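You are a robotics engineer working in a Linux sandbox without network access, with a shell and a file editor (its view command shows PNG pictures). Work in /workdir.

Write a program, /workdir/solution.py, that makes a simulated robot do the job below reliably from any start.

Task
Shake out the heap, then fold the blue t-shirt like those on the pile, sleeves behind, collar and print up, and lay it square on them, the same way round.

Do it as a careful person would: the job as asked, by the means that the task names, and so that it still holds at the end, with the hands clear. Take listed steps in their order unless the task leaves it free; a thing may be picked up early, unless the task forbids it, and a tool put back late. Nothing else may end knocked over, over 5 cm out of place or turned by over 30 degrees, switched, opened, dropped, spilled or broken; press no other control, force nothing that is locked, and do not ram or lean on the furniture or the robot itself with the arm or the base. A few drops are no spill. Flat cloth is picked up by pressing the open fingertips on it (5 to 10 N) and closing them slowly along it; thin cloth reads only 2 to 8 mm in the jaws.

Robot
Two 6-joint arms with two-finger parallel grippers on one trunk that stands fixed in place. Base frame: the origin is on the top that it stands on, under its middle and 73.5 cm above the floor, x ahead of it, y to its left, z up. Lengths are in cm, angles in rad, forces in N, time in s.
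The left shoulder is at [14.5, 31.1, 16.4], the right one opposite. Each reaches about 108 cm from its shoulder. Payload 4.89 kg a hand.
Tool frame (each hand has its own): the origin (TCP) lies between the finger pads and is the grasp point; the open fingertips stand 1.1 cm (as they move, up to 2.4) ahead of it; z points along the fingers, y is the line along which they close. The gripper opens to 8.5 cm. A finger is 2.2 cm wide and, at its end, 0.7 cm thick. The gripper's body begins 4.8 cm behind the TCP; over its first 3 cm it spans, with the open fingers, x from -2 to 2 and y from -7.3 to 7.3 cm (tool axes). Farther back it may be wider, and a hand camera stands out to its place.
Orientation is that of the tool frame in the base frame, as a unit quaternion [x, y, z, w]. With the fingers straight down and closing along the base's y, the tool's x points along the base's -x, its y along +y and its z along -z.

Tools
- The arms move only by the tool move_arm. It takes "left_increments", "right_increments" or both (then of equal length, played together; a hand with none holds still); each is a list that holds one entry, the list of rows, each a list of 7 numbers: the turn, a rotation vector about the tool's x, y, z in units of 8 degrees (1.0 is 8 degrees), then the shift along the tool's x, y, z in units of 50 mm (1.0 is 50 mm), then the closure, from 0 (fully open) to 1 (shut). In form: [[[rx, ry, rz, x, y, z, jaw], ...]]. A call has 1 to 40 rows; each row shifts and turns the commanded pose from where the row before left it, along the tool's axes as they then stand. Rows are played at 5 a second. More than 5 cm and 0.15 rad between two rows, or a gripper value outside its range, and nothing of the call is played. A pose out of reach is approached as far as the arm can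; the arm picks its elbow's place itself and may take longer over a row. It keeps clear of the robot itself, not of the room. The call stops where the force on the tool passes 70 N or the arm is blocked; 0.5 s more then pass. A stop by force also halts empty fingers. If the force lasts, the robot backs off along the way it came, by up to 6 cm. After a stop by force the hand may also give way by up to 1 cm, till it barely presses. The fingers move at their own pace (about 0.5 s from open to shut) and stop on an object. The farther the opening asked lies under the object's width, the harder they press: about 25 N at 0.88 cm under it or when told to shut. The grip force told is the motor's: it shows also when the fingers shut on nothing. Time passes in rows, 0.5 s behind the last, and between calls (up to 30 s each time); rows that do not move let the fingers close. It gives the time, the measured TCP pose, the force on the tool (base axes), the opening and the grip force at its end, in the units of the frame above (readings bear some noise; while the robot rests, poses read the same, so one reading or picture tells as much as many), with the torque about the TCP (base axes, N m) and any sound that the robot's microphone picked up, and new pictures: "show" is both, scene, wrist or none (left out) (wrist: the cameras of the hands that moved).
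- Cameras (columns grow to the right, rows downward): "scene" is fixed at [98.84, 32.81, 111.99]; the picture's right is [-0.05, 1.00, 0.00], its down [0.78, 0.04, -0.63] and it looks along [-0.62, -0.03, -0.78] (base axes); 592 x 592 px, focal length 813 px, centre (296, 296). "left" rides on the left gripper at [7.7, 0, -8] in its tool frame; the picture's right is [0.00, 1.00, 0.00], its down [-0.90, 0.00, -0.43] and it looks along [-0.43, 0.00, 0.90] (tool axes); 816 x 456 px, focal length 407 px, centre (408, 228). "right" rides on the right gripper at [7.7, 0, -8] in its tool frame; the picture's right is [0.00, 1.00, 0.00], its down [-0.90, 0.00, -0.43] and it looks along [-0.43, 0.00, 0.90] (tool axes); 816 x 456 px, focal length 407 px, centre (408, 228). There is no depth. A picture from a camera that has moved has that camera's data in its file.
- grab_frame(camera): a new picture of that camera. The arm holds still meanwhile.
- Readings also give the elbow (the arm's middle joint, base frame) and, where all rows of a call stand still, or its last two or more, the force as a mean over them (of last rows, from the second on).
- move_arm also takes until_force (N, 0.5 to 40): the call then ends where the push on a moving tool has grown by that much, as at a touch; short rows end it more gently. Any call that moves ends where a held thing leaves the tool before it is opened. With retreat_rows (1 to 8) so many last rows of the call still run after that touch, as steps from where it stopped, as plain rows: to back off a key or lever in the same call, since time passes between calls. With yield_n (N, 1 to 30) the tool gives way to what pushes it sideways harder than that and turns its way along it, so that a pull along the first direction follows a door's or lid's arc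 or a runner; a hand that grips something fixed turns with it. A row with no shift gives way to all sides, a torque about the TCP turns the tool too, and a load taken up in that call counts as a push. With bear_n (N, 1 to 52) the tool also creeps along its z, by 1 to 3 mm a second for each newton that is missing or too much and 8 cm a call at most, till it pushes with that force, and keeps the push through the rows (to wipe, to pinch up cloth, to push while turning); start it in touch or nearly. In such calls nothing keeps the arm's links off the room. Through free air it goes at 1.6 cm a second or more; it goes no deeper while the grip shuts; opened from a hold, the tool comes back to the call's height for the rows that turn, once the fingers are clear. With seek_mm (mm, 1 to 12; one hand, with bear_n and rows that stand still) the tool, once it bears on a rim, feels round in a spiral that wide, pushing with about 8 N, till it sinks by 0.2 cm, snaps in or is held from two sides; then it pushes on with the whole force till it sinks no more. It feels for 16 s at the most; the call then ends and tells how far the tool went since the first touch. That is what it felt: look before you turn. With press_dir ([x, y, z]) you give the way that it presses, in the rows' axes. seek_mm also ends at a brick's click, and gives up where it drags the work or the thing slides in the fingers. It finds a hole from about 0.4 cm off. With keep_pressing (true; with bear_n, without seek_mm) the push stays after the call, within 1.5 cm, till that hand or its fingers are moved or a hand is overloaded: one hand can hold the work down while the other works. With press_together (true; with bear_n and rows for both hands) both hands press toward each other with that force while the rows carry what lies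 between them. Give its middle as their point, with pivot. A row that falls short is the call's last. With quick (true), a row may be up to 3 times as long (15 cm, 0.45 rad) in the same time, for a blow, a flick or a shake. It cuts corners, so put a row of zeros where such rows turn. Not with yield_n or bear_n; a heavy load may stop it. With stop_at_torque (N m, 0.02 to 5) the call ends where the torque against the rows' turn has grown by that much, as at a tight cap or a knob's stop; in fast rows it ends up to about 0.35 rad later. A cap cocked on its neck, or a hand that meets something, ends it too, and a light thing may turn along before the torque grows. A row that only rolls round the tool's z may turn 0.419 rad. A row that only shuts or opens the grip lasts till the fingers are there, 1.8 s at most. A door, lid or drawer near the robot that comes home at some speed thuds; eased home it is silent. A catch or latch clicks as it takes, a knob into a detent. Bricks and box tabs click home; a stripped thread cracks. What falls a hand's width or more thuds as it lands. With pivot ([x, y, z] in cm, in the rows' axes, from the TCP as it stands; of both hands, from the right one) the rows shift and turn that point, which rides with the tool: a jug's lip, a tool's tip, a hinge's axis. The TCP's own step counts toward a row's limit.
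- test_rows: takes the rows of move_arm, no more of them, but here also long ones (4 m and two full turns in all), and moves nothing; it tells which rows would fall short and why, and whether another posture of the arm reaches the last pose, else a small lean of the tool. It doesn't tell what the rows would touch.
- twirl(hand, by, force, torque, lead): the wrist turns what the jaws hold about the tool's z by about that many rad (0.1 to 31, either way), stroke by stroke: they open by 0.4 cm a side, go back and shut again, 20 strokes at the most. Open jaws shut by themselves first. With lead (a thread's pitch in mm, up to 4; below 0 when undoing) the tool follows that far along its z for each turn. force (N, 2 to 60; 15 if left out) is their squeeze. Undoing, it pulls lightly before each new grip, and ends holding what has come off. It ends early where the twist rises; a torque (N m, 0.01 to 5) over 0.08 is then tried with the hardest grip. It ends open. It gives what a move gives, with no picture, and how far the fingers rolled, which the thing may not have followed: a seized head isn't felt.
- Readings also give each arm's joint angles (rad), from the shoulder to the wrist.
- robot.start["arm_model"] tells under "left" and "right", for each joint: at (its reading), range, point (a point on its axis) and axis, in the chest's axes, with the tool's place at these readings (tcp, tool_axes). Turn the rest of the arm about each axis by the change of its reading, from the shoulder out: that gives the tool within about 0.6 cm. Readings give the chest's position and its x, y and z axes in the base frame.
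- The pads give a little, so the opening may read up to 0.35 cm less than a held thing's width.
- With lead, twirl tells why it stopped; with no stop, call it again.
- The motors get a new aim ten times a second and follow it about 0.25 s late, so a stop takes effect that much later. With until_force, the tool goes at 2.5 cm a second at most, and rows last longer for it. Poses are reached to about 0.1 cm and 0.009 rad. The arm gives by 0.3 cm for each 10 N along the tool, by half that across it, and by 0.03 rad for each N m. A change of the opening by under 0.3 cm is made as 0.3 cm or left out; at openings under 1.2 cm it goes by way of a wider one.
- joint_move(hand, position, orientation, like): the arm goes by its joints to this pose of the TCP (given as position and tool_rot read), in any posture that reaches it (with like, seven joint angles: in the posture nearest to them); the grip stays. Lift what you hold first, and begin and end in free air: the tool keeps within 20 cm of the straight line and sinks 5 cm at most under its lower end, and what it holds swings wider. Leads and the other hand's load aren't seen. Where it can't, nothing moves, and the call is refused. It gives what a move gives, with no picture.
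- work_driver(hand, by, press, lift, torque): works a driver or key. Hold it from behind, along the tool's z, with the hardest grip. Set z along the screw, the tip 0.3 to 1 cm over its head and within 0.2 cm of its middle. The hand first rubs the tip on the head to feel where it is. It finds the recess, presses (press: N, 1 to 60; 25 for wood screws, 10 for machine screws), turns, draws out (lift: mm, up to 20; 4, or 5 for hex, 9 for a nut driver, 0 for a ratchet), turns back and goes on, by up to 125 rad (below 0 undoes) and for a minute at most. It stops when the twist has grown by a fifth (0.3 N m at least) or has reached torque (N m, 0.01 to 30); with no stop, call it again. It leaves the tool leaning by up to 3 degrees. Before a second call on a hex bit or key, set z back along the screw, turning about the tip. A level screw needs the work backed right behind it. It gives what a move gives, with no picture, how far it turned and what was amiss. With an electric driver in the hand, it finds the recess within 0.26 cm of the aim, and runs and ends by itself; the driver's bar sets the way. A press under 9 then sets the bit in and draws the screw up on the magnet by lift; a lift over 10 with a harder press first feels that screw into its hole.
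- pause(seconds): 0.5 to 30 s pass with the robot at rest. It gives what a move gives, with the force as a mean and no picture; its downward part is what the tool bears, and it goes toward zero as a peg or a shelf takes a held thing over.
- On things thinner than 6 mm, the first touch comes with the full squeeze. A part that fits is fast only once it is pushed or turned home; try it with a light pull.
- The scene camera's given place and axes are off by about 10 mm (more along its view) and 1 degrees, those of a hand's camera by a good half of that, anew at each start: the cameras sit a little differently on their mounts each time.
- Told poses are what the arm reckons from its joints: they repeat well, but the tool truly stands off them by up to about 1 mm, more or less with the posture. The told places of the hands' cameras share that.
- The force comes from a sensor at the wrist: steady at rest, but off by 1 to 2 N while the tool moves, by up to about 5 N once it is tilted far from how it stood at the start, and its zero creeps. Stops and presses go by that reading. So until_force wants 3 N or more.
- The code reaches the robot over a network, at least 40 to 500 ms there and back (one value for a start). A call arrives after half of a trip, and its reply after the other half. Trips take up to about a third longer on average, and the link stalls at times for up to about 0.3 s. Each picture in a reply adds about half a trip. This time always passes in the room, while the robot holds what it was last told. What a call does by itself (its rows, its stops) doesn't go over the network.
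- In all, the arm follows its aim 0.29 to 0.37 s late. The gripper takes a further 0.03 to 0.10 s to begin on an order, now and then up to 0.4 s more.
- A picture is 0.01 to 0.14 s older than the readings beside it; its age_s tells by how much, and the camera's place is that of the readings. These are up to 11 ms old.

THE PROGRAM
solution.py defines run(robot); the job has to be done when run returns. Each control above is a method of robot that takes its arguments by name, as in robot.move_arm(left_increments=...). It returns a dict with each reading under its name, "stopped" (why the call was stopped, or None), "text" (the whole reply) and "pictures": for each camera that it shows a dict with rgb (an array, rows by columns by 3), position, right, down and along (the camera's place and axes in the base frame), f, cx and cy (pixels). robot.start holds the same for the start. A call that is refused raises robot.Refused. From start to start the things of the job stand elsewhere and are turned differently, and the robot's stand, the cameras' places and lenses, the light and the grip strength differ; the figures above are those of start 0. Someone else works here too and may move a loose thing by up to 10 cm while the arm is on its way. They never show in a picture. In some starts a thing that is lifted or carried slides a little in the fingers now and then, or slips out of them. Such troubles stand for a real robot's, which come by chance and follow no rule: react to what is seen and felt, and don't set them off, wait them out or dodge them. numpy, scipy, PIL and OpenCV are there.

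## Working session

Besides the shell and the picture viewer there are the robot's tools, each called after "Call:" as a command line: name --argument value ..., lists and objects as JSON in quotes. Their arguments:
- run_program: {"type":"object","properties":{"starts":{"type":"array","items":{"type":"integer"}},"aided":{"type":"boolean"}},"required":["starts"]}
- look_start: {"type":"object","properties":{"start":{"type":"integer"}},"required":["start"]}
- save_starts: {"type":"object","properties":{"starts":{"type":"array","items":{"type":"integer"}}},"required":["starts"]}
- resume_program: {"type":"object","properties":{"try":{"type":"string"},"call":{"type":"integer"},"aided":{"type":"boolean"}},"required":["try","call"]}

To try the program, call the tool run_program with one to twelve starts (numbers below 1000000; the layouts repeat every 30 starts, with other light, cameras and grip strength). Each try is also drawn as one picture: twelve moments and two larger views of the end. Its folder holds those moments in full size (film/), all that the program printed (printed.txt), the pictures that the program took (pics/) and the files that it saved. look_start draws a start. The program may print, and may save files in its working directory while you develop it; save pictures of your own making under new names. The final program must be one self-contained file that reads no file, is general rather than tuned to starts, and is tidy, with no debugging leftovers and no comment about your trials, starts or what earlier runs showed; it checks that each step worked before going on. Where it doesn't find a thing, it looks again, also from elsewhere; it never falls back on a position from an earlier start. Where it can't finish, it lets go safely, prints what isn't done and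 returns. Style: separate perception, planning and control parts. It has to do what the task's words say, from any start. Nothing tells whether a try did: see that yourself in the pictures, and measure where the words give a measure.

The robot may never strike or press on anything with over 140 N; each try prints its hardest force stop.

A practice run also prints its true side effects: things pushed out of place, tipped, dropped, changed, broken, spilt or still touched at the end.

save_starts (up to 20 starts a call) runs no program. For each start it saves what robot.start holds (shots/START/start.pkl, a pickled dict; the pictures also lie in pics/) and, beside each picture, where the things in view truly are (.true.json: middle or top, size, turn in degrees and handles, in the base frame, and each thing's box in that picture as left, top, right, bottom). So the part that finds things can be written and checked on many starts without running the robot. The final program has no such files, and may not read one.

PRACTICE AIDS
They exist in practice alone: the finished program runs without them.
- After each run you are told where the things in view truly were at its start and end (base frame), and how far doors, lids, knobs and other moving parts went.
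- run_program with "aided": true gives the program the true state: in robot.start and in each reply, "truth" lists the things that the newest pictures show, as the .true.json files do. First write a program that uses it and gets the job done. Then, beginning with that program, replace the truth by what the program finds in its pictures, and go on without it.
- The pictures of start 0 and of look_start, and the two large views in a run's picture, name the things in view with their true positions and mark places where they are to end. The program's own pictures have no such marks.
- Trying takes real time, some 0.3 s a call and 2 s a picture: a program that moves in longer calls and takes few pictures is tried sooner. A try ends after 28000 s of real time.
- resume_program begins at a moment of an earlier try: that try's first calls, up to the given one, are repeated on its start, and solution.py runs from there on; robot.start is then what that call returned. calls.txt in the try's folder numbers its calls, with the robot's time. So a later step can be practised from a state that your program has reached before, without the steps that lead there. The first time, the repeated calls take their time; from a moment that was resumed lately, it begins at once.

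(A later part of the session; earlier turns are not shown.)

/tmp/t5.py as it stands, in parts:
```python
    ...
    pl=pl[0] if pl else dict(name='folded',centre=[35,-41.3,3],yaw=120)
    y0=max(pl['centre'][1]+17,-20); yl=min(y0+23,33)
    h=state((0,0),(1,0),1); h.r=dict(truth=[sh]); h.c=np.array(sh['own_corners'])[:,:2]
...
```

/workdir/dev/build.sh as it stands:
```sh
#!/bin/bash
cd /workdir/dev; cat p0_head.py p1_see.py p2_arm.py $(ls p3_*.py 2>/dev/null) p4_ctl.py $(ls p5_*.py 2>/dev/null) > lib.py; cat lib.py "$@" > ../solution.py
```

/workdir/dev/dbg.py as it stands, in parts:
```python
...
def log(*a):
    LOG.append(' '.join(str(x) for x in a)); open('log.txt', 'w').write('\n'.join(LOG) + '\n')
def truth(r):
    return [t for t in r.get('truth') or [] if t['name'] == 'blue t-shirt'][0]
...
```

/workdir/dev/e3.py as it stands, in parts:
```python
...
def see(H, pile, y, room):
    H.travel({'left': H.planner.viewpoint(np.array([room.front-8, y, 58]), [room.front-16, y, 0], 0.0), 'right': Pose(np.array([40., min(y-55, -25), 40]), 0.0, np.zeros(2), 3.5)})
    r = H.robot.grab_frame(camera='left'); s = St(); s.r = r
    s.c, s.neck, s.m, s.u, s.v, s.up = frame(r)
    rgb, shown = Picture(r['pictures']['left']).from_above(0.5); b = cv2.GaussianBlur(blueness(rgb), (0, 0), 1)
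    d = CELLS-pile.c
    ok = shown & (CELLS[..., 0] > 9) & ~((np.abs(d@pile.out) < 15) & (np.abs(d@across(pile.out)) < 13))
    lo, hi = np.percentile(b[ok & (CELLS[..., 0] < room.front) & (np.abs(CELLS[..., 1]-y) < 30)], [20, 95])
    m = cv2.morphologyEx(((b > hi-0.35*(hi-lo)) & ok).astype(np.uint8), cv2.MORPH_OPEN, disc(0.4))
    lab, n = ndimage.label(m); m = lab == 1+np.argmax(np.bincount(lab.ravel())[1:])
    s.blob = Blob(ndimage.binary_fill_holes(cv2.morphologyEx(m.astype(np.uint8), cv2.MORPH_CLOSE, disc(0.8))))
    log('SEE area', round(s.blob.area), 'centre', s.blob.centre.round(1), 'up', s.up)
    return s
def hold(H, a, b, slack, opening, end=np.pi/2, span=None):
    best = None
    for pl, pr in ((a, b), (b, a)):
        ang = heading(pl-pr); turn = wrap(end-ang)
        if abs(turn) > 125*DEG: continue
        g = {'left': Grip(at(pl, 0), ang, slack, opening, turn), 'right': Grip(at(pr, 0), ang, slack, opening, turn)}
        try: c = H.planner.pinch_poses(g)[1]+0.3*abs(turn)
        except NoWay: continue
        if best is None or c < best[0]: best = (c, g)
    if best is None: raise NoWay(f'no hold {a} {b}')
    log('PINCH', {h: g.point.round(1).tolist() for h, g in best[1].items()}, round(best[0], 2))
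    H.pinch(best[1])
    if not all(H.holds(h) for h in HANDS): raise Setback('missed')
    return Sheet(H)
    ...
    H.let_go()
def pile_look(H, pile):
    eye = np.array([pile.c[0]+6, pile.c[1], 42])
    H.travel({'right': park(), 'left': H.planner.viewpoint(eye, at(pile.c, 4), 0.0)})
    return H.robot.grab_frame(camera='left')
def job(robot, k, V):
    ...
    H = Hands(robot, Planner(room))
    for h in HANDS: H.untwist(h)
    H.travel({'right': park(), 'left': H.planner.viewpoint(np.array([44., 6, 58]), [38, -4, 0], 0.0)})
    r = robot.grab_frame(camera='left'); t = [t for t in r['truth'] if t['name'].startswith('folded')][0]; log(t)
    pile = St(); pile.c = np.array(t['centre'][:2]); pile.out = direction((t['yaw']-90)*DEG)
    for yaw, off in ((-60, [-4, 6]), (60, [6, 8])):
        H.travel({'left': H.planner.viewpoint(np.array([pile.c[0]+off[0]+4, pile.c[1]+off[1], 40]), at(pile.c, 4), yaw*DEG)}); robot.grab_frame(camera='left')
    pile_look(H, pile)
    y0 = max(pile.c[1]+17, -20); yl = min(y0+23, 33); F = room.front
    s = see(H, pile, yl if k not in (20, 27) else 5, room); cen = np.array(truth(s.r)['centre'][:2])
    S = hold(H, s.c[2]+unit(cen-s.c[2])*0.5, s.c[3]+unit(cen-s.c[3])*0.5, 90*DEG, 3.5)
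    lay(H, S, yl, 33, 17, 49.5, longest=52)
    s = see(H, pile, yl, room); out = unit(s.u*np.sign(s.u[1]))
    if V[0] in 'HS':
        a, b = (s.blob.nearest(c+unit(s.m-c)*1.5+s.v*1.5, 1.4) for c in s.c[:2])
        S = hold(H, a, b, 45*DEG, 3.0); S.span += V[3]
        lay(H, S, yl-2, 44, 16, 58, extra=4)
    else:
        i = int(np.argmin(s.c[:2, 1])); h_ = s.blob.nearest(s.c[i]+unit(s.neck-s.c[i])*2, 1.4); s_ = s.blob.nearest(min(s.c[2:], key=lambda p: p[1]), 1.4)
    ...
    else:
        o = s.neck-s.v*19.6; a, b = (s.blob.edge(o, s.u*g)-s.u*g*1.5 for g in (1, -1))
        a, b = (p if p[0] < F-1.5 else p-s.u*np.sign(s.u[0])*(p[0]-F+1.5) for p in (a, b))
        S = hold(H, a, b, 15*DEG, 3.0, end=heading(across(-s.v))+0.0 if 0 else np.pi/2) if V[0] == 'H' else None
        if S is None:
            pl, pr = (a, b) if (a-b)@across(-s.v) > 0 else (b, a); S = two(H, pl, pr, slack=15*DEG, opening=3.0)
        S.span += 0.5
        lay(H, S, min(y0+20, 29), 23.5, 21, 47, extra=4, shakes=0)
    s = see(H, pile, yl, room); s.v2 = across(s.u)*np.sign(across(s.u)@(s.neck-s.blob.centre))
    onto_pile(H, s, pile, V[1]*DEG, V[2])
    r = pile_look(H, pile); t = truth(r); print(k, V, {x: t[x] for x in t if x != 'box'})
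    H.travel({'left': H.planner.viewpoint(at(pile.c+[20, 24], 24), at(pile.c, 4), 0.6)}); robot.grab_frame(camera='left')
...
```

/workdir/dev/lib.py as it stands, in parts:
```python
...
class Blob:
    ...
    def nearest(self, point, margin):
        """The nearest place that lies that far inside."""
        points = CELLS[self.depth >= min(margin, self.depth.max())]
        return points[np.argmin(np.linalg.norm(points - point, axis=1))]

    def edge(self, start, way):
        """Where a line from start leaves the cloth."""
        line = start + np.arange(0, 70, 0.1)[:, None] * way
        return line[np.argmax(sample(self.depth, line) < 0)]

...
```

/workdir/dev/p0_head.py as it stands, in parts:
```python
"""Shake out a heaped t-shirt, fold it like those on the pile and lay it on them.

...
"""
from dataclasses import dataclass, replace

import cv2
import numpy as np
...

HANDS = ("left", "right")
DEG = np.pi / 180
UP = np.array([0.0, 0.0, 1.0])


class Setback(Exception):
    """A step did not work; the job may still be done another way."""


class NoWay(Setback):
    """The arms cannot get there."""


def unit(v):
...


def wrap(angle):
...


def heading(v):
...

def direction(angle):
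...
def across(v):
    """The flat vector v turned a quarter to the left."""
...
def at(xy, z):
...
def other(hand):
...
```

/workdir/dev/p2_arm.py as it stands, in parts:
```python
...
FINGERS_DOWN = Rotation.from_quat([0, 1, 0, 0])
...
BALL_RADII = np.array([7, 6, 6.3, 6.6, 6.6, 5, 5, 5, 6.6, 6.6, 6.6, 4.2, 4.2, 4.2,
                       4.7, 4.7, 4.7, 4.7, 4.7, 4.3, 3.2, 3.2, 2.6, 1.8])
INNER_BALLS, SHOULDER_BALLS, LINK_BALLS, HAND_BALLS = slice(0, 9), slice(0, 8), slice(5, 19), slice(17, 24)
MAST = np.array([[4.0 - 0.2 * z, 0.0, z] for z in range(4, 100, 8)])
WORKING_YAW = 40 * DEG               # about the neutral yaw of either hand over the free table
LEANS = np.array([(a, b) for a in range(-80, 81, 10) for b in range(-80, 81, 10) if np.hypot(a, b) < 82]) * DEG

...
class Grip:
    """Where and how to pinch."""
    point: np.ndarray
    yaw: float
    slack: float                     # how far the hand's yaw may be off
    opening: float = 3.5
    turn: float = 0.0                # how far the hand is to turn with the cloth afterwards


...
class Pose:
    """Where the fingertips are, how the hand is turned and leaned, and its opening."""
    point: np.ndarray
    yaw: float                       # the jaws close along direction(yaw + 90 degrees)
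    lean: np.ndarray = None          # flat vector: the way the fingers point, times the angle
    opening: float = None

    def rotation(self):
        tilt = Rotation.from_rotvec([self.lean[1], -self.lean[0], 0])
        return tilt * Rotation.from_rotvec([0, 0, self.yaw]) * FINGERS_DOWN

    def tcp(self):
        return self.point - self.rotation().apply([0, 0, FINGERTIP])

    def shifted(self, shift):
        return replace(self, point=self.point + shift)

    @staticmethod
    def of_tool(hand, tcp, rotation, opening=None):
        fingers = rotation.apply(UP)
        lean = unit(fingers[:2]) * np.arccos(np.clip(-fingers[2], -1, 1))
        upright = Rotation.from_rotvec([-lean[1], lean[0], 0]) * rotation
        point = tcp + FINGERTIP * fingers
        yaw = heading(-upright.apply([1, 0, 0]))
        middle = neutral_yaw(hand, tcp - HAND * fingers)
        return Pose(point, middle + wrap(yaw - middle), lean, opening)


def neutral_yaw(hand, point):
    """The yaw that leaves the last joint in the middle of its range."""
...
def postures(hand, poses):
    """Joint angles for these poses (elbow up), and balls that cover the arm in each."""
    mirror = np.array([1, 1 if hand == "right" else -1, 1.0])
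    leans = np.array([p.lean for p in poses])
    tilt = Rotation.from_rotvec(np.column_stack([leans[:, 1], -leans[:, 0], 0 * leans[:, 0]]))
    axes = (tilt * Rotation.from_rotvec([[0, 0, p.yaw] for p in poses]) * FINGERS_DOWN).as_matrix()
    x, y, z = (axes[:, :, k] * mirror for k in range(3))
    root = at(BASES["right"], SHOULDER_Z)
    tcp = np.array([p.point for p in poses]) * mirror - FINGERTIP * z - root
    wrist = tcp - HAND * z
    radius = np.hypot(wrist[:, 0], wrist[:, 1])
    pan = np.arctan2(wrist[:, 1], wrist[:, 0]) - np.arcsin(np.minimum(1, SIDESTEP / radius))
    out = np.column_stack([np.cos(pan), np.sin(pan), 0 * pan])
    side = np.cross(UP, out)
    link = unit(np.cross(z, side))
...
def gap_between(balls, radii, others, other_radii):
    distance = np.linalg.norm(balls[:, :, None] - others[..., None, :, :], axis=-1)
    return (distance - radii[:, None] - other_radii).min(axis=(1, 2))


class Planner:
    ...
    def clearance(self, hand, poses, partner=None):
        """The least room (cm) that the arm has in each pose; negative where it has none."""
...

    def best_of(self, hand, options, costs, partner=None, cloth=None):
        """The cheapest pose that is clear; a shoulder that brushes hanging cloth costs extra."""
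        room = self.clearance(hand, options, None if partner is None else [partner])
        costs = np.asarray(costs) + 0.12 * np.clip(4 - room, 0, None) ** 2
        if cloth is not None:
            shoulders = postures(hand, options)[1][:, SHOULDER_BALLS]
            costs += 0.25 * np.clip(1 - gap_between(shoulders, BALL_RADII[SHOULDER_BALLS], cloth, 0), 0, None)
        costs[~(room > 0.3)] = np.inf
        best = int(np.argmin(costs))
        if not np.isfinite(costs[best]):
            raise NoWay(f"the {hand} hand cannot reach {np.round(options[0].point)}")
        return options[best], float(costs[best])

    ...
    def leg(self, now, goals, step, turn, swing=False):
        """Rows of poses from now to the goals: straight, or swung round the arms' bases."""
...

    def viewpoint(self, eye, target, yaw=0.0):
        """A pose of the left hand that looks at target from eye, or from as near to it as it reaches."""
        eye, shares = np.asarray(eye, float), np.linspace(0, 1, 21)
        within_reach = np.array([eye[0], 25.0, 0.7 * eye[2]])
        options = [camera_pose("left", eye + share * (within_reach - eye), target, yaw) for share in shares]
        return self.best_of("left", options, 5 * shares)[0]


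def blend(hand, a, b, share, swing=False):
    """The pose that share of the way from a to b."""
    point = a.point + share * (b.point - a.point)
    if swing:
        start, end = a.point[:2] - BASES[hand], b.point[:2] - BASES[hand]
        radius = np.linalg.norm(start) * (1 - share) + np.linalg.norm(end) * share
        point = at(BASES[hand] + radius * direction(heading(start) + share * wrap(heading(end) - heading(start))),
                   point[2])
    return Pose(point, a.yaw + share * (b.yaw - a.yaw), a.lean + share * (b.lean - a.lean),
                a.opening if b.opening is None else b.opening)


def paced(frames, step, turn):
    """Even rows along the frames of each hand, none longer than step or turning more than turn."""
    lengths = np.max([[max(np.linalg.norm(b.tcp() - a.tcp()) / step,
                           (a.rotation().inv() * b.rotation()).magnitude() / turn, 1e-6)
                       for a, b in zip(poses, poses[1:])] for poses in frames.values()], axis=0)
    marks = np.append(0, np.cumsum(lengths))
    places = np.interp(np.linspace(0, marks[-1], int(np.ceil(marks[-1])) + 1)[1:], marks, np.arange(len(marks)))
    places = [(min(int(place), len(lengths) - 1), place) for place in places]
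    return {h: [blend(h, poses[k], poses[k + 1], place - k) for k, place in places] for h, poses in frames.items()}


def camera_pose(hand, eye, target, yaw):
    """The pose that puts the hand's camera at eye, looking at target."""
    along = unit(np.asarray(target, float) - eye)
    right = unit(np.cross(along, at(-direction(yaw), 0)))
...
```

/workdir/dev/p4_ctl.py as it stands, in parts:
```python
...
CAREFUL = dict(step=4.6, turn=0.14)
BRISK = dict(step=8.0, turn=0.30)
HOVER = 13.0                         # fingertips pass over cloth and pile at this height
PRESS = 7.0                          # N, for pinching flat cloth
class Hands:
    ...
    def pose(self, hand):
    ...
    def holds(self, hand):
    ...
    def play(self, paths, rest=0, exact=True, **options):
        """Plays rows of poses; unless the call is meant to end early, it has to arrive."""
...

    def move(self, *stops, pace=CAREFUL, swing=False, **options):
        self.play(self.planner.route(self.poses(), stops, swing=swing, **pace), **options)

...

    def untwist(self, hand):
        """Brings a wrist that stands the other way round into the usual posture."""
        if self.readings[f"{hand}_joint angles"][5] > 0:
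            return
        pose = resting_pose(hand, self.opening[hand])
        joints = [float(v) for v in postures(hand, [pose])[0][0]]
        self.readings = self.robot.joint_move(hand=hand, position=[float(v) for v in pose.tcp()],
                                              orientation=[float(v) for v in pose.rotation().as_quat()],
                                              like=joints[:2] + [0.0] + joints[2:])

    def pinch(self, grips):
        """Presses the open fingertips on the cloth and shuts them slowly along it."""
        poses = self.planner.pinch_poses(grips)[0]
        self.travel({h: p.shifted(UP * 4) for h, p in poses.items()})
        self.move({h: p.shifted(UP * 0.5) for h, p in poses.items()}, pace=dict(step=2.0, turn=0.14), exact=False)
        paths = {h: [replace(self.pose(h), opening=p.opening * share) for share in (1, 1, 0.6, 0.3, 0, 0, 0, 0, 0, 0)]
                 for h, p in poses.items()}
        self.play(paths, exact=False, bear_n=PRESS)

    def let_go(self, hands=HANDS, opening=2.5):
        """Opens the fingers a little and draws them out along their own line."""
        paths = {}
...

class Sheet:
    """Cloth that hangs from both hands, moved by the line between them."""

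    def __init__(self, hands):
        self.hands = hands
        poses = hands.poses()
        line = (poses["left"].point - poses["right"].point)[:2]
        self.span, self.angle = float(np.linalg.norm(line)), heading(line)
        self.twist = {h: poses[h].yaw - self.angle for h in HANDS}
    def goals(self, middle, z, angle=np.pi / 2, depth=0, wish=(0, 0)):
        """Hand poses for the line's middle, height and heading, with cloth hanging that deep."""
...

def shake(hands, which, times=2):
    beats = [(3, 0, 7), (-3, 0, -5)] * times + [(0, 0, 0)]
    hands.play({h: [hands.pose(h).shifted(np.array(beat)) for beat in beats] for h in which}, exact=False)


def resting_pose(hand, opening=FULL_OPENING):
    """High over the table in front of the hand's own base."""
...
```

```bash
cd /workdir/dev; cp p2_arm.py /tmp/p2_old.py; cp p4_ctl.py /tmp/p4_old.py; python3 - <<'E'
s=open('p2_arm.py').read()
s=s.replace('''    opening: float = 3.5
    turn: float = 0.0                # how far the hand is to turn with the cloth afterwards
''','''    opening: float = 3.0


@dataclass
class Station:
    """A place of the line between the hands: its middle, height and heading, and a lean to wish for."""
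    middle: np.ndarray
    z: float
    angle: float = np.pi / 2
    lean: tuple = (0, 0)
''')
s=s.replace('''    lean: np.ndarray = None          # flat vector: the way the fingers point, times the angle
    opening: float = None
''','''    lean: np.ndarray                 # flat vector: the way the fingers point, times the angle
    opening: float
    free: bool = False               # whether the planner may choose another lean
''')
s=s.replace('''    def shifted(self, shift):
        return replace(self, point=self.point + shift)
''','''    def shifted(self, shift, free=False):
        return replace(self, point=self.point + shift, free=free)
''')
s=s.replace('''WORKING_YAW = 40 * DEG               # about the neutral yaw of either hand over the free table
''','''FRAMES = 6                           # checked poses on each leg of a route
''')
a=s.index('    def best_of('); b=s.index('    def viewpoint(')
s=s[:a]+'''    def best_of(self, hand, options, costs, partner=None):
        """The cheapest pose that is clear, and what it costs."""
        room = self.clearance(hand, options, None if partner is None else [partner])
        costs = np.where(room > 0.3, costs + 0.12 * np.clip(4 - room, 0, 4) ** 2, np.inf)
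        best = int(np.argmin(costs))
        if not np.isfinite(costs[best]):
            raise NoWay(f"the {hand} hand cannot reach {np.round(options[0].point)}")
        return options[best], float(costs[best])

    def is_clear(self, paths, now):
        for hand, path in paths.items():
            partner = paths.get(other(hand), [now[other(hand)]])
            start = self.clearance(hand, [now[hand]], [now[other(hand)]])[0]
            if self.clearance(hand, path, partner).min() < min(-0.7, start - 0.5):
                return False
        return True

    def leaned(self, hand, frames, partners, cloths):
        """The frames with their free leans chosen for a smooth path that is clear and near the wishes."""
        choices = [frame.lean + LEANS[np.linalg.norm(frame.lean + LEANS, axis=1) < 82 * DEG] if frame.free
                   else frame.lean[None] for frame in frames]
        totals, came_from = np.zeros(1), []
        for k in range(1, len(frames)):
            options = [replace(frames[k], lean=lean) for lean in choices[k]]
            room = self.clearance(hand, options, partners and [partners[k]])
            costs = 0.05 * np.clip(4 - room, 0, 30) ** 2 + 3 * np.clip(0.5 - room, 0, 30)
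            costs += 0.5 * np.linalg.norm(choices[k] - frames[k].lean, axis=1)
            if cloths:
                shoulders = postures(hand, options)[1][:, SHOULDER_BALLS]
                costs += 0.1 * np.clip(1 - gap_between(shoulders, BALL_RADII[SHOULDER_BALLS], cloths[k], 0), 0, None)
            steps = totals[:, None] + 6 * ((choices[k - 1][:, None] - choices[k]) ** 2).sum(-1)
            came_from.append(steps.argmin(0))
            totals = steps.min(0) + costs
        picks = [int(totals.argmin())]
        for links in came_from[::-1]:
            picks.insert(0, links[picks[0]])
        return [replace(frame, lean=leans[k]) for frame, leans, k in zip(frames, choices, picks)]

    def route(self, now, stops, step, turn, swing=False, hanging=False):
        """Rows of poses through a list of goals: straight, or swung round the arms' bases."""
        moving = [h for h in HANDS if any(h in stop for stop in stops)]
        wishes = {h: [now[h]] for h in HANDS}
        for stop in stops:
            for hand, frames in wishes.items():
                start, goal = frames[-1], stop.get(hand, frames[-1])
                frames += [replace(blend(hand, start, goal, k / FRAMES, swing), free=True) for k in range(1, FRAMES)]
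                frames.append(goal)
        cloths = hanging and [np.array([(a.point + k * (b.point - a.point)) * [1, 1, height]
                                        for k in np.linspace(0, 1, 8) for height in np.linspace(0, 1, 7)])
                              for a, b in zip(*wishes.values())]
        for order in (moving[::-1], moving)[:len(moving)]:
            frames = {h: wishes[h] for h in HANDS if h not in moving}
            for hand in (*order, *order)[:2 * len(order) - 1]:
                frames[hand] = self.leaned(hand, wishes[hand], frames.get(other(hand)), cloths)
            legs = [paced({h: frames[h][k:k + FRAMES + 1] for h in moving}, step, turn)
                    for k in range(0, FRAMES * len(stops), FRAMES)]
            paths = {h: [pose for leg in legs for pose in leg[h]] for h in moving}
            if self.is_clear(paths, now):
                return paths
        raise NoWay("no clear path")

    def pinch_pose(self, hand, grip, flip, partner=None):
        """A pose with both fingertips level on the grip's point, and what it costs."""
        options, costs = [], []
        middle = neutral_yaw(hand, grip.point)
        for off in np.arange(-6, 7) * 15 * DEG:
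            if abs(off) <= grip.slack + 1e-6:
                yaw = middle + wrap(grip.yaw + flip - middle) + off
                for lean in np.arange(-40, 41, 10) * DEG:
                    options.append(Pose(grip.point, yaw, lean * direction(yaw), grip.opening))
                    costs.append(1.5 * abs(off) + 1.5 * abs(lean) + 0.2 * abs(yaw - middle))
        return self.best_of(hand, options, np.array(costs), partner)

    def pinch_poses(self, grips):
        """The ways in which one or both hands can take these grips, each with its cost."""
        ways = []
        for flips in product((0, np.pi), repeat=len(grips)):
            found = []
            for order in permutations(zip(grips, flips)):
                poses, total = {}, 0.0
                try:
                    for hand, flip in order:
                        poses[hand], cost = self.pinch_pose(hand, grips[hand], flip, poses.get(other(hand)))
                        total += cost
                except NoWay:
                    continue
                found.append((total, poses))
            ways += sorted(found, key=lambda way: way[0])[:1]
        return ways

'''+s[b:]
s=s.replace('''                a.opening if b.opening is None else b.opening)
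''','''                b.opening)


def through(poses, stations, span=None):
    """Goals that take the cloth, held by both hands in these poses, through the stations."""
    line = (poses["left"].point - poses["right"].point)[:2]
    half = (span or np.linalg.norm(line)) / 2
    middle, angle, stops = (poses["left"].point + poses["right"].point) / 2, heading(line), []
    for station in stations:
        turn, shift = wrap(station.angle - angle), at(station.middle, station.z) - middle
        count = 1 + int(abs(turn) / (50 * DEG))
        for _ in range(count):
            middle, angle = middle + shift / count, angle + turn / count
            stops.append({h: Pose(middle + at(sign * half * direction(angle), 0), poses[h].yaw + angle - heading(line),
                                  np.array(station.lean, float), 0.0, True) for h, sign in zip(HANDS, (1, -1))})
    return stops
''')
open('p2_arm.py','w').write(s)
s=open('p0_head.py').read()
s=s.replace("from dataclasses import dataclass, replace\n","from dataclasses import dataclass, replace\nfrom itertools import permutations, product\n")
open('p0_head.py','w').write(s)

s=open('p4_ctl.py').read()
a=s.index('    def move(self'); b=s.index('    def untwist(')
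s=s[:a]+'''    def move(self, *stops, pace=CAREFUL, hanging=False, **options):
        self.play(self.planner.route(self.poses(), stops, hanging=hanging, **pace), **options)

    def travel(self, goals):
        """Takes empty hands up, across and down to their goals, together or in turn."""
        now = self.poses()
        raised, over = ({h: p[h].shifted(UP * (HOVER - p[h].point[2]), free=True) if p[h].point[2] < HOVER else p[h]
                         for h in goals} for p in (now, goals))
        plans = [[over]] + [[{h: over[h]} for h in order if h in goals] for order in (HANDS, HANDS[::-1])]
        plans += [[{h: resting_pose(h, now[h].opening) for h in goals}, over]]
        for plan in plans:
            stops = [raised] if any(now[h].point[2] < HOVER - 1 for h in goals) else []
            stops += plan + ([goals] if any(g.point[2] < HOVER for g in goals.values()) else [])
            try:
                paths = self.planner.route(now, stops, swing=True, **BRISK)
            except NoWay:
                continue
            return self.play(paths)
        raise NoWay("no clear way for the hands")

'''+s[b:]
s=s.replace('''    def pinch(self, grips):''','''    def pinch(self, poses):''').replace('''        poses = self.planner.pinch_poses(grips)[0]
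''','')
s=s.replace('''        self.play(paths, exact=False, bear_n=PRESS)
''','''        self.play(paths, exact=False, bear_n=PRESS)
        if not all(self.holds(h) for h in poses):
            raise Setback("a pinch came up empty")
''')
a=s.index('class Sheet'); b=s.index('def shake(')
s=s[:a].rstrip()+'''

    def carry(self, stations, span=None, **options):
        """Takes the cloth that hangs from both hands through the stations."""
        self.move(*through(self.poses(), stations, span), hanging=True, **options)
        if not all(self.holds(h) for h in HANDS):
            raise Setback("the cloth slipped out of a hand")

    def span(self):
        return float(np.linalg.norm(self.pose("left").point - self.pose("right").point))


'''+s[b:]
open('p4_ctl.py','w').write(s)
E
cat > ehelp.py <<'E'

def frame(r):
    t = truth(r); c = np.array(t['own_corners'])[:, :2]; neck = np.array(t['neck'][:2])
    u = unit(c[1]-c[0]); m = (c[0]+c[1])/2; v = across(u); up = (neck-m)@v > 0
    return c, neck, m, u, (v if up else -v), up
def choose(H, options):
    """options: (extra cost, pl, pr, slack, opening, stations, span)"""
    ways = []
    for o in options:
        a = heading(o[1]-o[2])
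        if abs(wrap(o[5][-1].angle-a)) > 130*DEG: continue
        ways += [(c+o[0]+0.3*abs(wrap(o[5][-1].angle-a)), p, o) for c, p in H.planner.pinch_poses({'left': Grip(at(o[1], 0), a, o[3], o[4]), 'right': Grip(at(o[2], 0), a, o[3], o[4])})]
    for i, (c, p, o) in enumerate(sorted(ways, key=lambda w: w[0])):
        try: H.planner.route(p, through(p, [rise(p)]+o[5], o[6]), hanging=True, **CAREFUL)
        except NoWay: continue
        log('PINCH', i, round(c, 2), {h: (x.point[:2].round(1).tolist(), round(x.yaw/DEG), (x.lean/DEG).round().tolist()) for h, x in p.items()})
        H.pinch(p); return o
    raise NoWay(f'no hold of {len(ways)}')
def rise(p):
    l, r = p['left'].point, p['right'].point
    return Station((l+r)[:2]/2, 5, heading(l-r))
def outward(yc, depth, x0, x1, extra):
    P = lambda x: np.array([x, yc])
    return [Station(P(36.), depth+extra+5), Station(P(x0), depth+extra+1), Station(P(x0), depth), Station(P(x1), 1.0)]
def lay(H, o, stretch=None, shakes=2, more=0):
    st = o[5]; span = H.span()+more
    H.carry([rise(H.poses()), st[0]])
    if stretch:
        H.carry([st[0]], stretch, exact=False, until_force=3); span = H.span()-1; log('SPAN', span); H.carry([st[0]], span)
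    if shakes: shake(H, HANDS, shakes)
    H.carry(st[1:], span); H.let_go()
E
python3 - <<'E'
s=open('/workdir/dev/e3.py').read()
a=s.index('def hold('); b=s.index('def pile_look(')
s=s[:a]+'''def both(a, b, *rest): return [(0, a, b, *rest), (0, b, a, *rest)]
def onto_pile(H, s, pile, lean, opening):
    v = s.v2; u = across(v); opts = []; top = 4.8
    for sign in (1, -1):
        o = s.neck+sign*u*9.45-v*10
        a = s.blob.edge(o, -v)+v*1.5; b = s.neck+sign*u*9.45-v*1.6      # fold edge, shoulder
        w = -sign*across(-pile.out); length = (s.neck-a)@v+4.5; log('LENGTH', length)
        mid = pile.c+pile.out*(length/2-1.5-np.linalg.norm(a-b)/2); here = (a+b)/2
        for (pl, pr, d) in ((b, a, -pile.out), (a, b, pile.out)):
            ang = heading(d)
            st = [Station(here-sign*u*8, 26, heading(pl-pr)), Station(here-sign*u*8, top+37, heading(pl-pr)), Station(mid-w*6, top+37, ang),
                  Station(mid-w*6, top+35.5, ang), Station(mid+w*9.45, top+19.5, ang), Station(mid-w*9.45, top+1.0, ang, w*lean)]
            opts.append((0.0, pl, pr, 0, opening, st, None))
    st = choose(H, opts)[5]; span = H.span()
    H.carry([rise(H.poses())]+st[:3], span, rest=3)
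    H.carry(st[3:5], span, rest=2); H.carry(st[5:], span); H.let_go()
'''+s[b:]
a=s.index("    S = hold(H, s.c[2]"); b=s.index("    s = see(H, pile, yl, room); s.v2")
s=s[:a]+'''    lay(H, choose(H, both(s.c[2]+unit(cen-s.c[2])*0.5, s.c[3]+unit(cen-s.c[3])*0.5, 90*DEG, 3.5, outward(yl, 33, 17, 49.5, 0), 46)), 52)
    s = see(H, pile, yl, room)
    if V[0] in 'HS':
        a, b = (s.blob.nearest(c+unit(s.m-c)*1.5+s.v*1.5, 1.4) for c in s.c[:2])
        lay(H, choose(H, both(a, b, 45*DEG, 3.0, outward(yl-2, 44, 16, 58, 4), None)), more=V[3])
    else:
        i = int(np.argmin(s.c[:2, 1])); h_ = s.blob.nearest(s.c[i]+unit(s.neck-s.c[i])*2, 1.4); s_ = s.blob.nearest(min(s.c[2:], key=lambda p: p[1]), 1.4)
        flip = not s.up
        lay(H, choose(H, [(0, *((h_, s_) if flip else (s_, h_)), 60*DEG, 3.0, outward(yl+(4 if flip else -6), 35, 16, 50, 10), 31)]), 38)
    s = see(H, pile, yl, room)
    if V[0] == 'S':
        w = V[4]; a, b = (s.blob.nearest(s.neck+s.u*w*g-s.v*(2.4 if w > 11 else 1.2), 1.4) for g in (1, -1))
        P = lambda y: np.array([34., y]); L = 39.3 if w > 11 else 40.5
        f = -1 if s.up else 1      # the way the front faces
        ya, yb = (y0+22.5, y0+1) if f < 0 else (y0+1, y0+22.5)
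        st = [Station(np.array([34., yl]), 30), Station(P(ya), 47, 0.0), Station(P(ya), L+0.5, 0.0), Station(P(yb), L-21.5, 0.0), Station(P(yb-f*(L-22.4)), 1.0, 0.0)]
        choose(H, both(a, b, 30*DEG, 3.0, st, None)); span = H.span()+V[3]
        H.carry([rise(H.poses())]+st[:2], span, rest=3); H.carry(st[2:4], span, rest=2); H.carry(st[4:], span); H.let_go()
    else:
        o = s.neck-s.v*19.6; a, b = (s.blob.edge(o, s.u*g)-s.u*g*1.5 for g in (1, -1))
        a, b = (p if p[0] < F-1.5 else p-s.u*np.sign(s.u[0])*(p[0]-F+1.5) for p in (a, b))
        pl, pr = (a, b) if (a-b)@across(-s.v) > 0 else (b, a)
        lay(H, choose(H, [(0, pl, pr, 15*DEG, 3.0, outward(min(y0+20, 29), 23.5, 21, 47, 4), None)]), shakes=0, more=0.5)
'''+s[b:]
s=s.replace("y0 = max(pile.c[1]+17, -20); yl = min(y0+23, 33)","y0 = max(pile.c[1]+17, -12); yl = min(y0+23, 33) if k not in (20, 27) else 8")
open('/workdir/dev/e3.py','w').write(s)
s=open('/tmp/t5.py').read()
s=s.replace("y0=max(pl['centre'][1]+17,-20); yl=min(y0+23,33)","y0=max(pl['centre'][1]+17,-12); yl=min(y0+23,33) if k not in (20,27) else 8")
open('/tmp/t5.py','w').write(s)
E
./build.sh dbg.py ehelp.py e3.py; time python3 /tmp/t5.py 2 7 8 10 11 27 14 15 16 17 19 21 2>&1 | sed "s/{'name'.*//;s/'left': //g;s/'right': //g;s/\.0\b//g" | cut -c1-600
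```

```text
2 ('H', 0, 3, 0) 
   90 21.7 ["PINCH 0 2.11 {([23, 45.2], 60, [-20, -35]), ([23, 16.2], 90, [0, 0])}", "PINCH 0 0.46 {([37.4, 44.1], 90, [0, 0]), ([37.4, 13.5], 90, [0, 0])}", "PINCH 0 0.81 {([28.9, 18.3], 0, [0, 0]), ([45.7, 18.3], 0, [-20, -0])}"]
7 ('H', 0, 2, 1) 
   90 20.1 ["PINCH 0 1.33 {([23, 28.8], 90, [0, 30]), ([23, -0.2], 90, [0, 0])}", "PINCH 0 0.5 {([37.4, 27.7], -90, [0, -0]), ([37.4, -2.9], 90, [-0, 0])}", "PINCH 0 0.75 {([45.7, 1.9], 0, [0, 0]), ([28.9, 1.9], 0, [10, 0])}"]
8 ('H', 30, 3, 0) 
   89 20.4 ["PINCH 0 1.5 {([23, 30.2], 90, [0, 30]), ([23, 1.2], 90, [-0, 0])}", "PINCH 0 0.5 {([37.4, 28.9], 90, [-0, 0]), ([37.4, -1.7], 90, [0, 0])}", "PINCH 0 0.73 {([45.7, 3.3], 0, [0, -0]), ([28.9, 3.3], 0, [10, -0])}"]
10 ('H', 30, 2, 1) 
   90 22.2 ["PINCH 0 2.48 {([23, 42.6], 45, [-28, -28]), ([23, 13.4], 90, [0, 0])}", "PINCH 0 0.49 {([37.4, 41.3], 90, [0, 0]), ([37.4, 10.7], 90, [0, 0])}", "PINCH 0 0.65 {([45.7, 15.6], 0, [0, 0]), ([28.9, 15.6], 0, [10, -0])}"]
11 ('H', 45, 3, 1) 
   90 19 ["PINCH 0 1.89 {([23, 32.8], 105, [-8, 29]), ([23, 3.6], 90, [0, 0])}", "PINCH 0 0.47 {([37.4, 31.5], 90, [0, 0]), ([37.4, 0.9], 90, [0, 0])}", "PINCH 0 0.7 {([45.7, 5.8], 0, [0, 0]), ([28.9, 5.8], 0, [10, 0])}"]
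27 ('H', 0, 3, 1) 
   86 21.7 ["PINCH 0 0.94 {([23, 22.6], -90, [0, 20]), ([23, -6.6], 90, [0, 0])}", "PINCH 0 0.48 {([37.4, 21.3], -90, [-0, -0]), ([37.4, -9.3], 90, [-0, 0])}", "PINCH 0 0.83 {([45.7, -1.4], 0, [0, 0]), ([28.9, -1.4], 0, [10, -0])}"]
14 ('X', 0, 3) 
   92 21.8 ["PINCH 0 0.69 {([23.4, 3], -11, [0, -0]), ([48.2, -1.6], -11, [0, -0])}", "PINCH 0 1.1 {([18.7, 16.4], 0, [-10, 0]), ([49.3, 16.4], 0, [0, 0])}", "PINCH 0 0.72 {([45.7, 5.1], 0, [0, -0]), ([28.9, 5.1], 0, [10, -0])}"]
15 ('X', 30, 3) 
   94 24.6 ["PINCH 0 0.68 {([23.4, 12.2], -10, [0, -0]), ([48.2, 7.8], -10, [0, -0])}", "PINCH 0 1.78 {([18.7, 25.8], 0, [-30, 0]), ([49.3, 25.8], 0, [-10, -0])}", "PINCH 0 0.75 {([45.7, 14.5], 0, [0, 0]), ([28.9, 14.5], 0, [10, 0])}"]
16 ('X', 0, 2) 
   91 21.9 ["PINCH 0 0.69 {([23.4, 1.4], -11, [0, -0]), ([48.2, -3.2], -11, [0, -0])}", "PINCH 0 1.02 {([18.7, 14.8], 0, [-10, 0]), ([49.3, 14.8], 0, [0, 0])}", "PINCH 0 0.79 {([45.7, 3.5], 0, [0, 0]), ([28.9, 3.5], 0, [10, -0])}"]
17 ('S', 0, 3, 1, 12) 
   96 21 ["PINCH 0 1.65 {([23, 31], 90, [0, 30]), ([23, 2], 90, [0, 0])}", "PINCH 0 2 {([20.2, 2.6], 90, [0, 0]), ([20.2, 26.4], -90, [-0, 20])}", "PINCH 0 0.76 {([24.6, 12.2], -90, [-0, -0]), ([24.6, -4.3], 90, [0, 0])}"]
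19 ('S', 30, 3, 0, 9.5) 
   98 29.2 ["PINCH 0 1.54 {([23, 30.4], 90, [-0, 30]), ([23, 1.2], 90, [-0, 0])}", "PINCH 0 1.81 {([19, 23.2], -90, [0, 20]), ([19, 4.4], 90, [0, 10])}", "PINCH 1 1.03 {([43.4, 11.5], -90, [-0, -0]), ([43.4, -4.9], 90, [-0, 0])}"]
21 ('S', 0, 3, 1, 12) 
   96 35.5 ["PINCH 0 1.13 {([23, 25.6], -90, [-0, 20]), ([23, -3.6], 90, [-0, 0])}", "PINCH 0 1.37 {([20.2, 21], -90, [-0, 20]), ([20.2, -3], 90, [0, 0])}", "PINCH 2 1.76 {([24.6, -9.7], -90, [0, -0]), ([24.6, 6.7], -90, [0, -10])}"]
real	4m40.262s
user	4m37.541s
sys	0m0.268s
```

```bash
cd /workdir/dev; python3 - <<'E'
s=open('p2_arm.py').read()
s=s.replace('''    distance = np.linalg.norm(balls[:, :, None] - others[..., None, :, :], axis=-1)
    return (distance - radii[:, None] - other_radii).min(axis=(1, 2))
''','''    squares = (balls ** 2).sum(-1)[..., None] + (others ** 2).sum(-1)[..., None, :] - 2 * balls @ others.swapaxes(-1, -2)
    return (np.sqrt(np.abs(squares)) - radii[:, None] - other_radii).min(axis=(1, 2))
''')
s=s.replace('''        """The frames with their free leans chosen for a smooth path that is clear and near the wishes."""
''','''        """The frames with their free leans chosen for a smooth path that is clear and near the wishes."""
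        if self.discomfort(hand, frames, partners, cloths)[1:].max() < 0.1:
            return frames
''')
s=s.replace('''            room = self.clearance(hand, options, partners and [partners[k]])
            costs = 0.05 * np.clip(4 - room, 0, 30) ** 2 + 3 * np.clip(0.5 - room, 0, 30)
            costs += 0.5 * np.linalg.norm(choices[k] - frames[k].lean, axis=1)
            if cloths:
                shoulders = postures(hand, options)[1][:, SHOULDER_BALLS]
                costs += 0.1 * np.clip(1 - gap_between(shoulders, BALL_RADII[SHOULDER_BALLS], cloths[k], 0), 0, None)
''','''            costs = self.discomfort(hand, options, partners and partners[k:k + 1], cloths and cloths[k:k + 1])
            costs += 0.5 * np.linalg.norm(choices[k] - frames[k].lean, axis=1)
''')
s=s.replace('''    def leaned(self''','''    def discomfort(self, hand, poses, partners, cloths):
        """What it costs that the arm has little room, or that its shoulder brushes hanging cloth."""
        room = self.clearance(hand, poses, partners)
        costs = 0.05 * np.clip(4 - room, 0, 30) ** 2 + 3 * np.clip(0.5 - room, 0, 30)
        if cloths:
            shoulders = postures(hand, poses)[1][:, SHOULDER_BALLS]
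            costs += 0.1 * np.clip(1 - gap_between(shoulders, BALL_RADII[SHOULDER_BALLS], np.array(cloths), 0), 0, None)
        return costs

    def leaned(self''')
s=s.replace('''    leans = np.array([p.lean for p in poses])
    tilt = Rotation.from_rotvec(np.column_stack([leans[:, 1], -leans[:, 0], 0 * leans[:, 0]]))
    axes = (tilt * Rotation.from_rotvec([[0, 0, p.yaw] for p in poses]) * FINGERS_DOWN).as_matrix()
''','''    leans, yaws = np.array([p.lean for p in poses]), np.array([p.yaw for p in poses])
    tilts = Rotation.from_rotvec(np.column_stack([leans[:, 1], -leans[:, 0], 0 * yaws])).as_matrix()
    axes = tilts @ Rotation.from_rotvec(yaws[:, None] * UP).as_matrix() @ FINGERS_DOWN.as_matrix()
''')
open('p2_arm.py','w').write(s)
E
./build.sh dbg.py ehelp.py e3.py; cd /tmp; python3 -m cProfile -s cumtime /tmp/t5.py 2 2>&1 | sed "s/{'name'.*//" | cut -c1-150 | grep -v importlib | head -32
```

```text
2 ('H', 0, 3, 0) 
   90 7.1 ["PINCH 0 2.11 {'left': ([23.0, 45.2], 60, [-20.0, -35.0]), 'right': ([23.0, 16.2], 90, [0.0, 0.0])}", "PINCH 0 0.46 {'left': ([37.4, 44.1],
         3199366 function calls (3181612 primitive calls) in 8.069 seconds

   Ordered by: cumulative time

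   ncalls  tottime  percall  cumtime  percall filename:lineno(function)
    532/1    0.008    0.000    8.106    8.106 {built-in method builtins.exec}
        1    0.000    0.000    8.106    8.106 t5.py:1(<module>)
        1    0.000    0.000    7.102    7.102 solution.py:696(run)
        1    0.001    0.001    7.102    7.102 solution.py:657(job)
       29    0.073    0.003    6.540    0.226 solution.py:321(route)
       84    0.637    0.008    6.106    0.073 solution.py:302(leaned)
      750    0.041    0.000    4.058    0.005 solution.py:293(discomfort)
        4    0.001    0.000    3.768    0.942 solution.py:595(choose)
       15    0.001    0.000    3.223    0.215 solution.py:490(move)
      996    0.105    0.000    3.149    0.003 solution.py:260(clearance)
       11    0.000    0.000    3.113    0.283 solution.py:539(carry)
        1    0.000    0.000    2.502    2.502 solution.py:638(onto_pile)
       72    0.006    0.000    2.428    0.034 __init__.py:1(<module>)
        3    0.000    0.000    2.290    0.763 solution.py:614(lay)
     2417    0.958    0.000    2.210    0.001 solution.py:212(postures)
     3413    1.575    0.000    1.900    0.001 solution.py:249(gap_between)
    34756    0.992    0.000    0.992    0.000 {method 'reduce' of 'numpy.ufunc' objects}
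        1    0.006    0.006    0.930    0.930 solution.py:1(<module>)
   140184    0.137    0.000    0.805    0.000 dataclasses.py:1629(replace)
    19581    0.018    0.000    0.791    0.000 {method 'sum' of 'numpy.ndarray' objects}
    19581    0.011    0.000    0.773    0.000 _methods.py:49(_sum)
   511/82    0.001    0.000    0.641    0.008 {built-in method builtins.__import__}
   140184    0.402    0.000    0.586    0.000 dataclasses.py:1648(_replace)
     7503    0.179    0.000    0.583    0.000 numeric.py:1556(cross)
    28/25    0.000    0.000    0.578    0.023 __init__.py:71(import_module)
```

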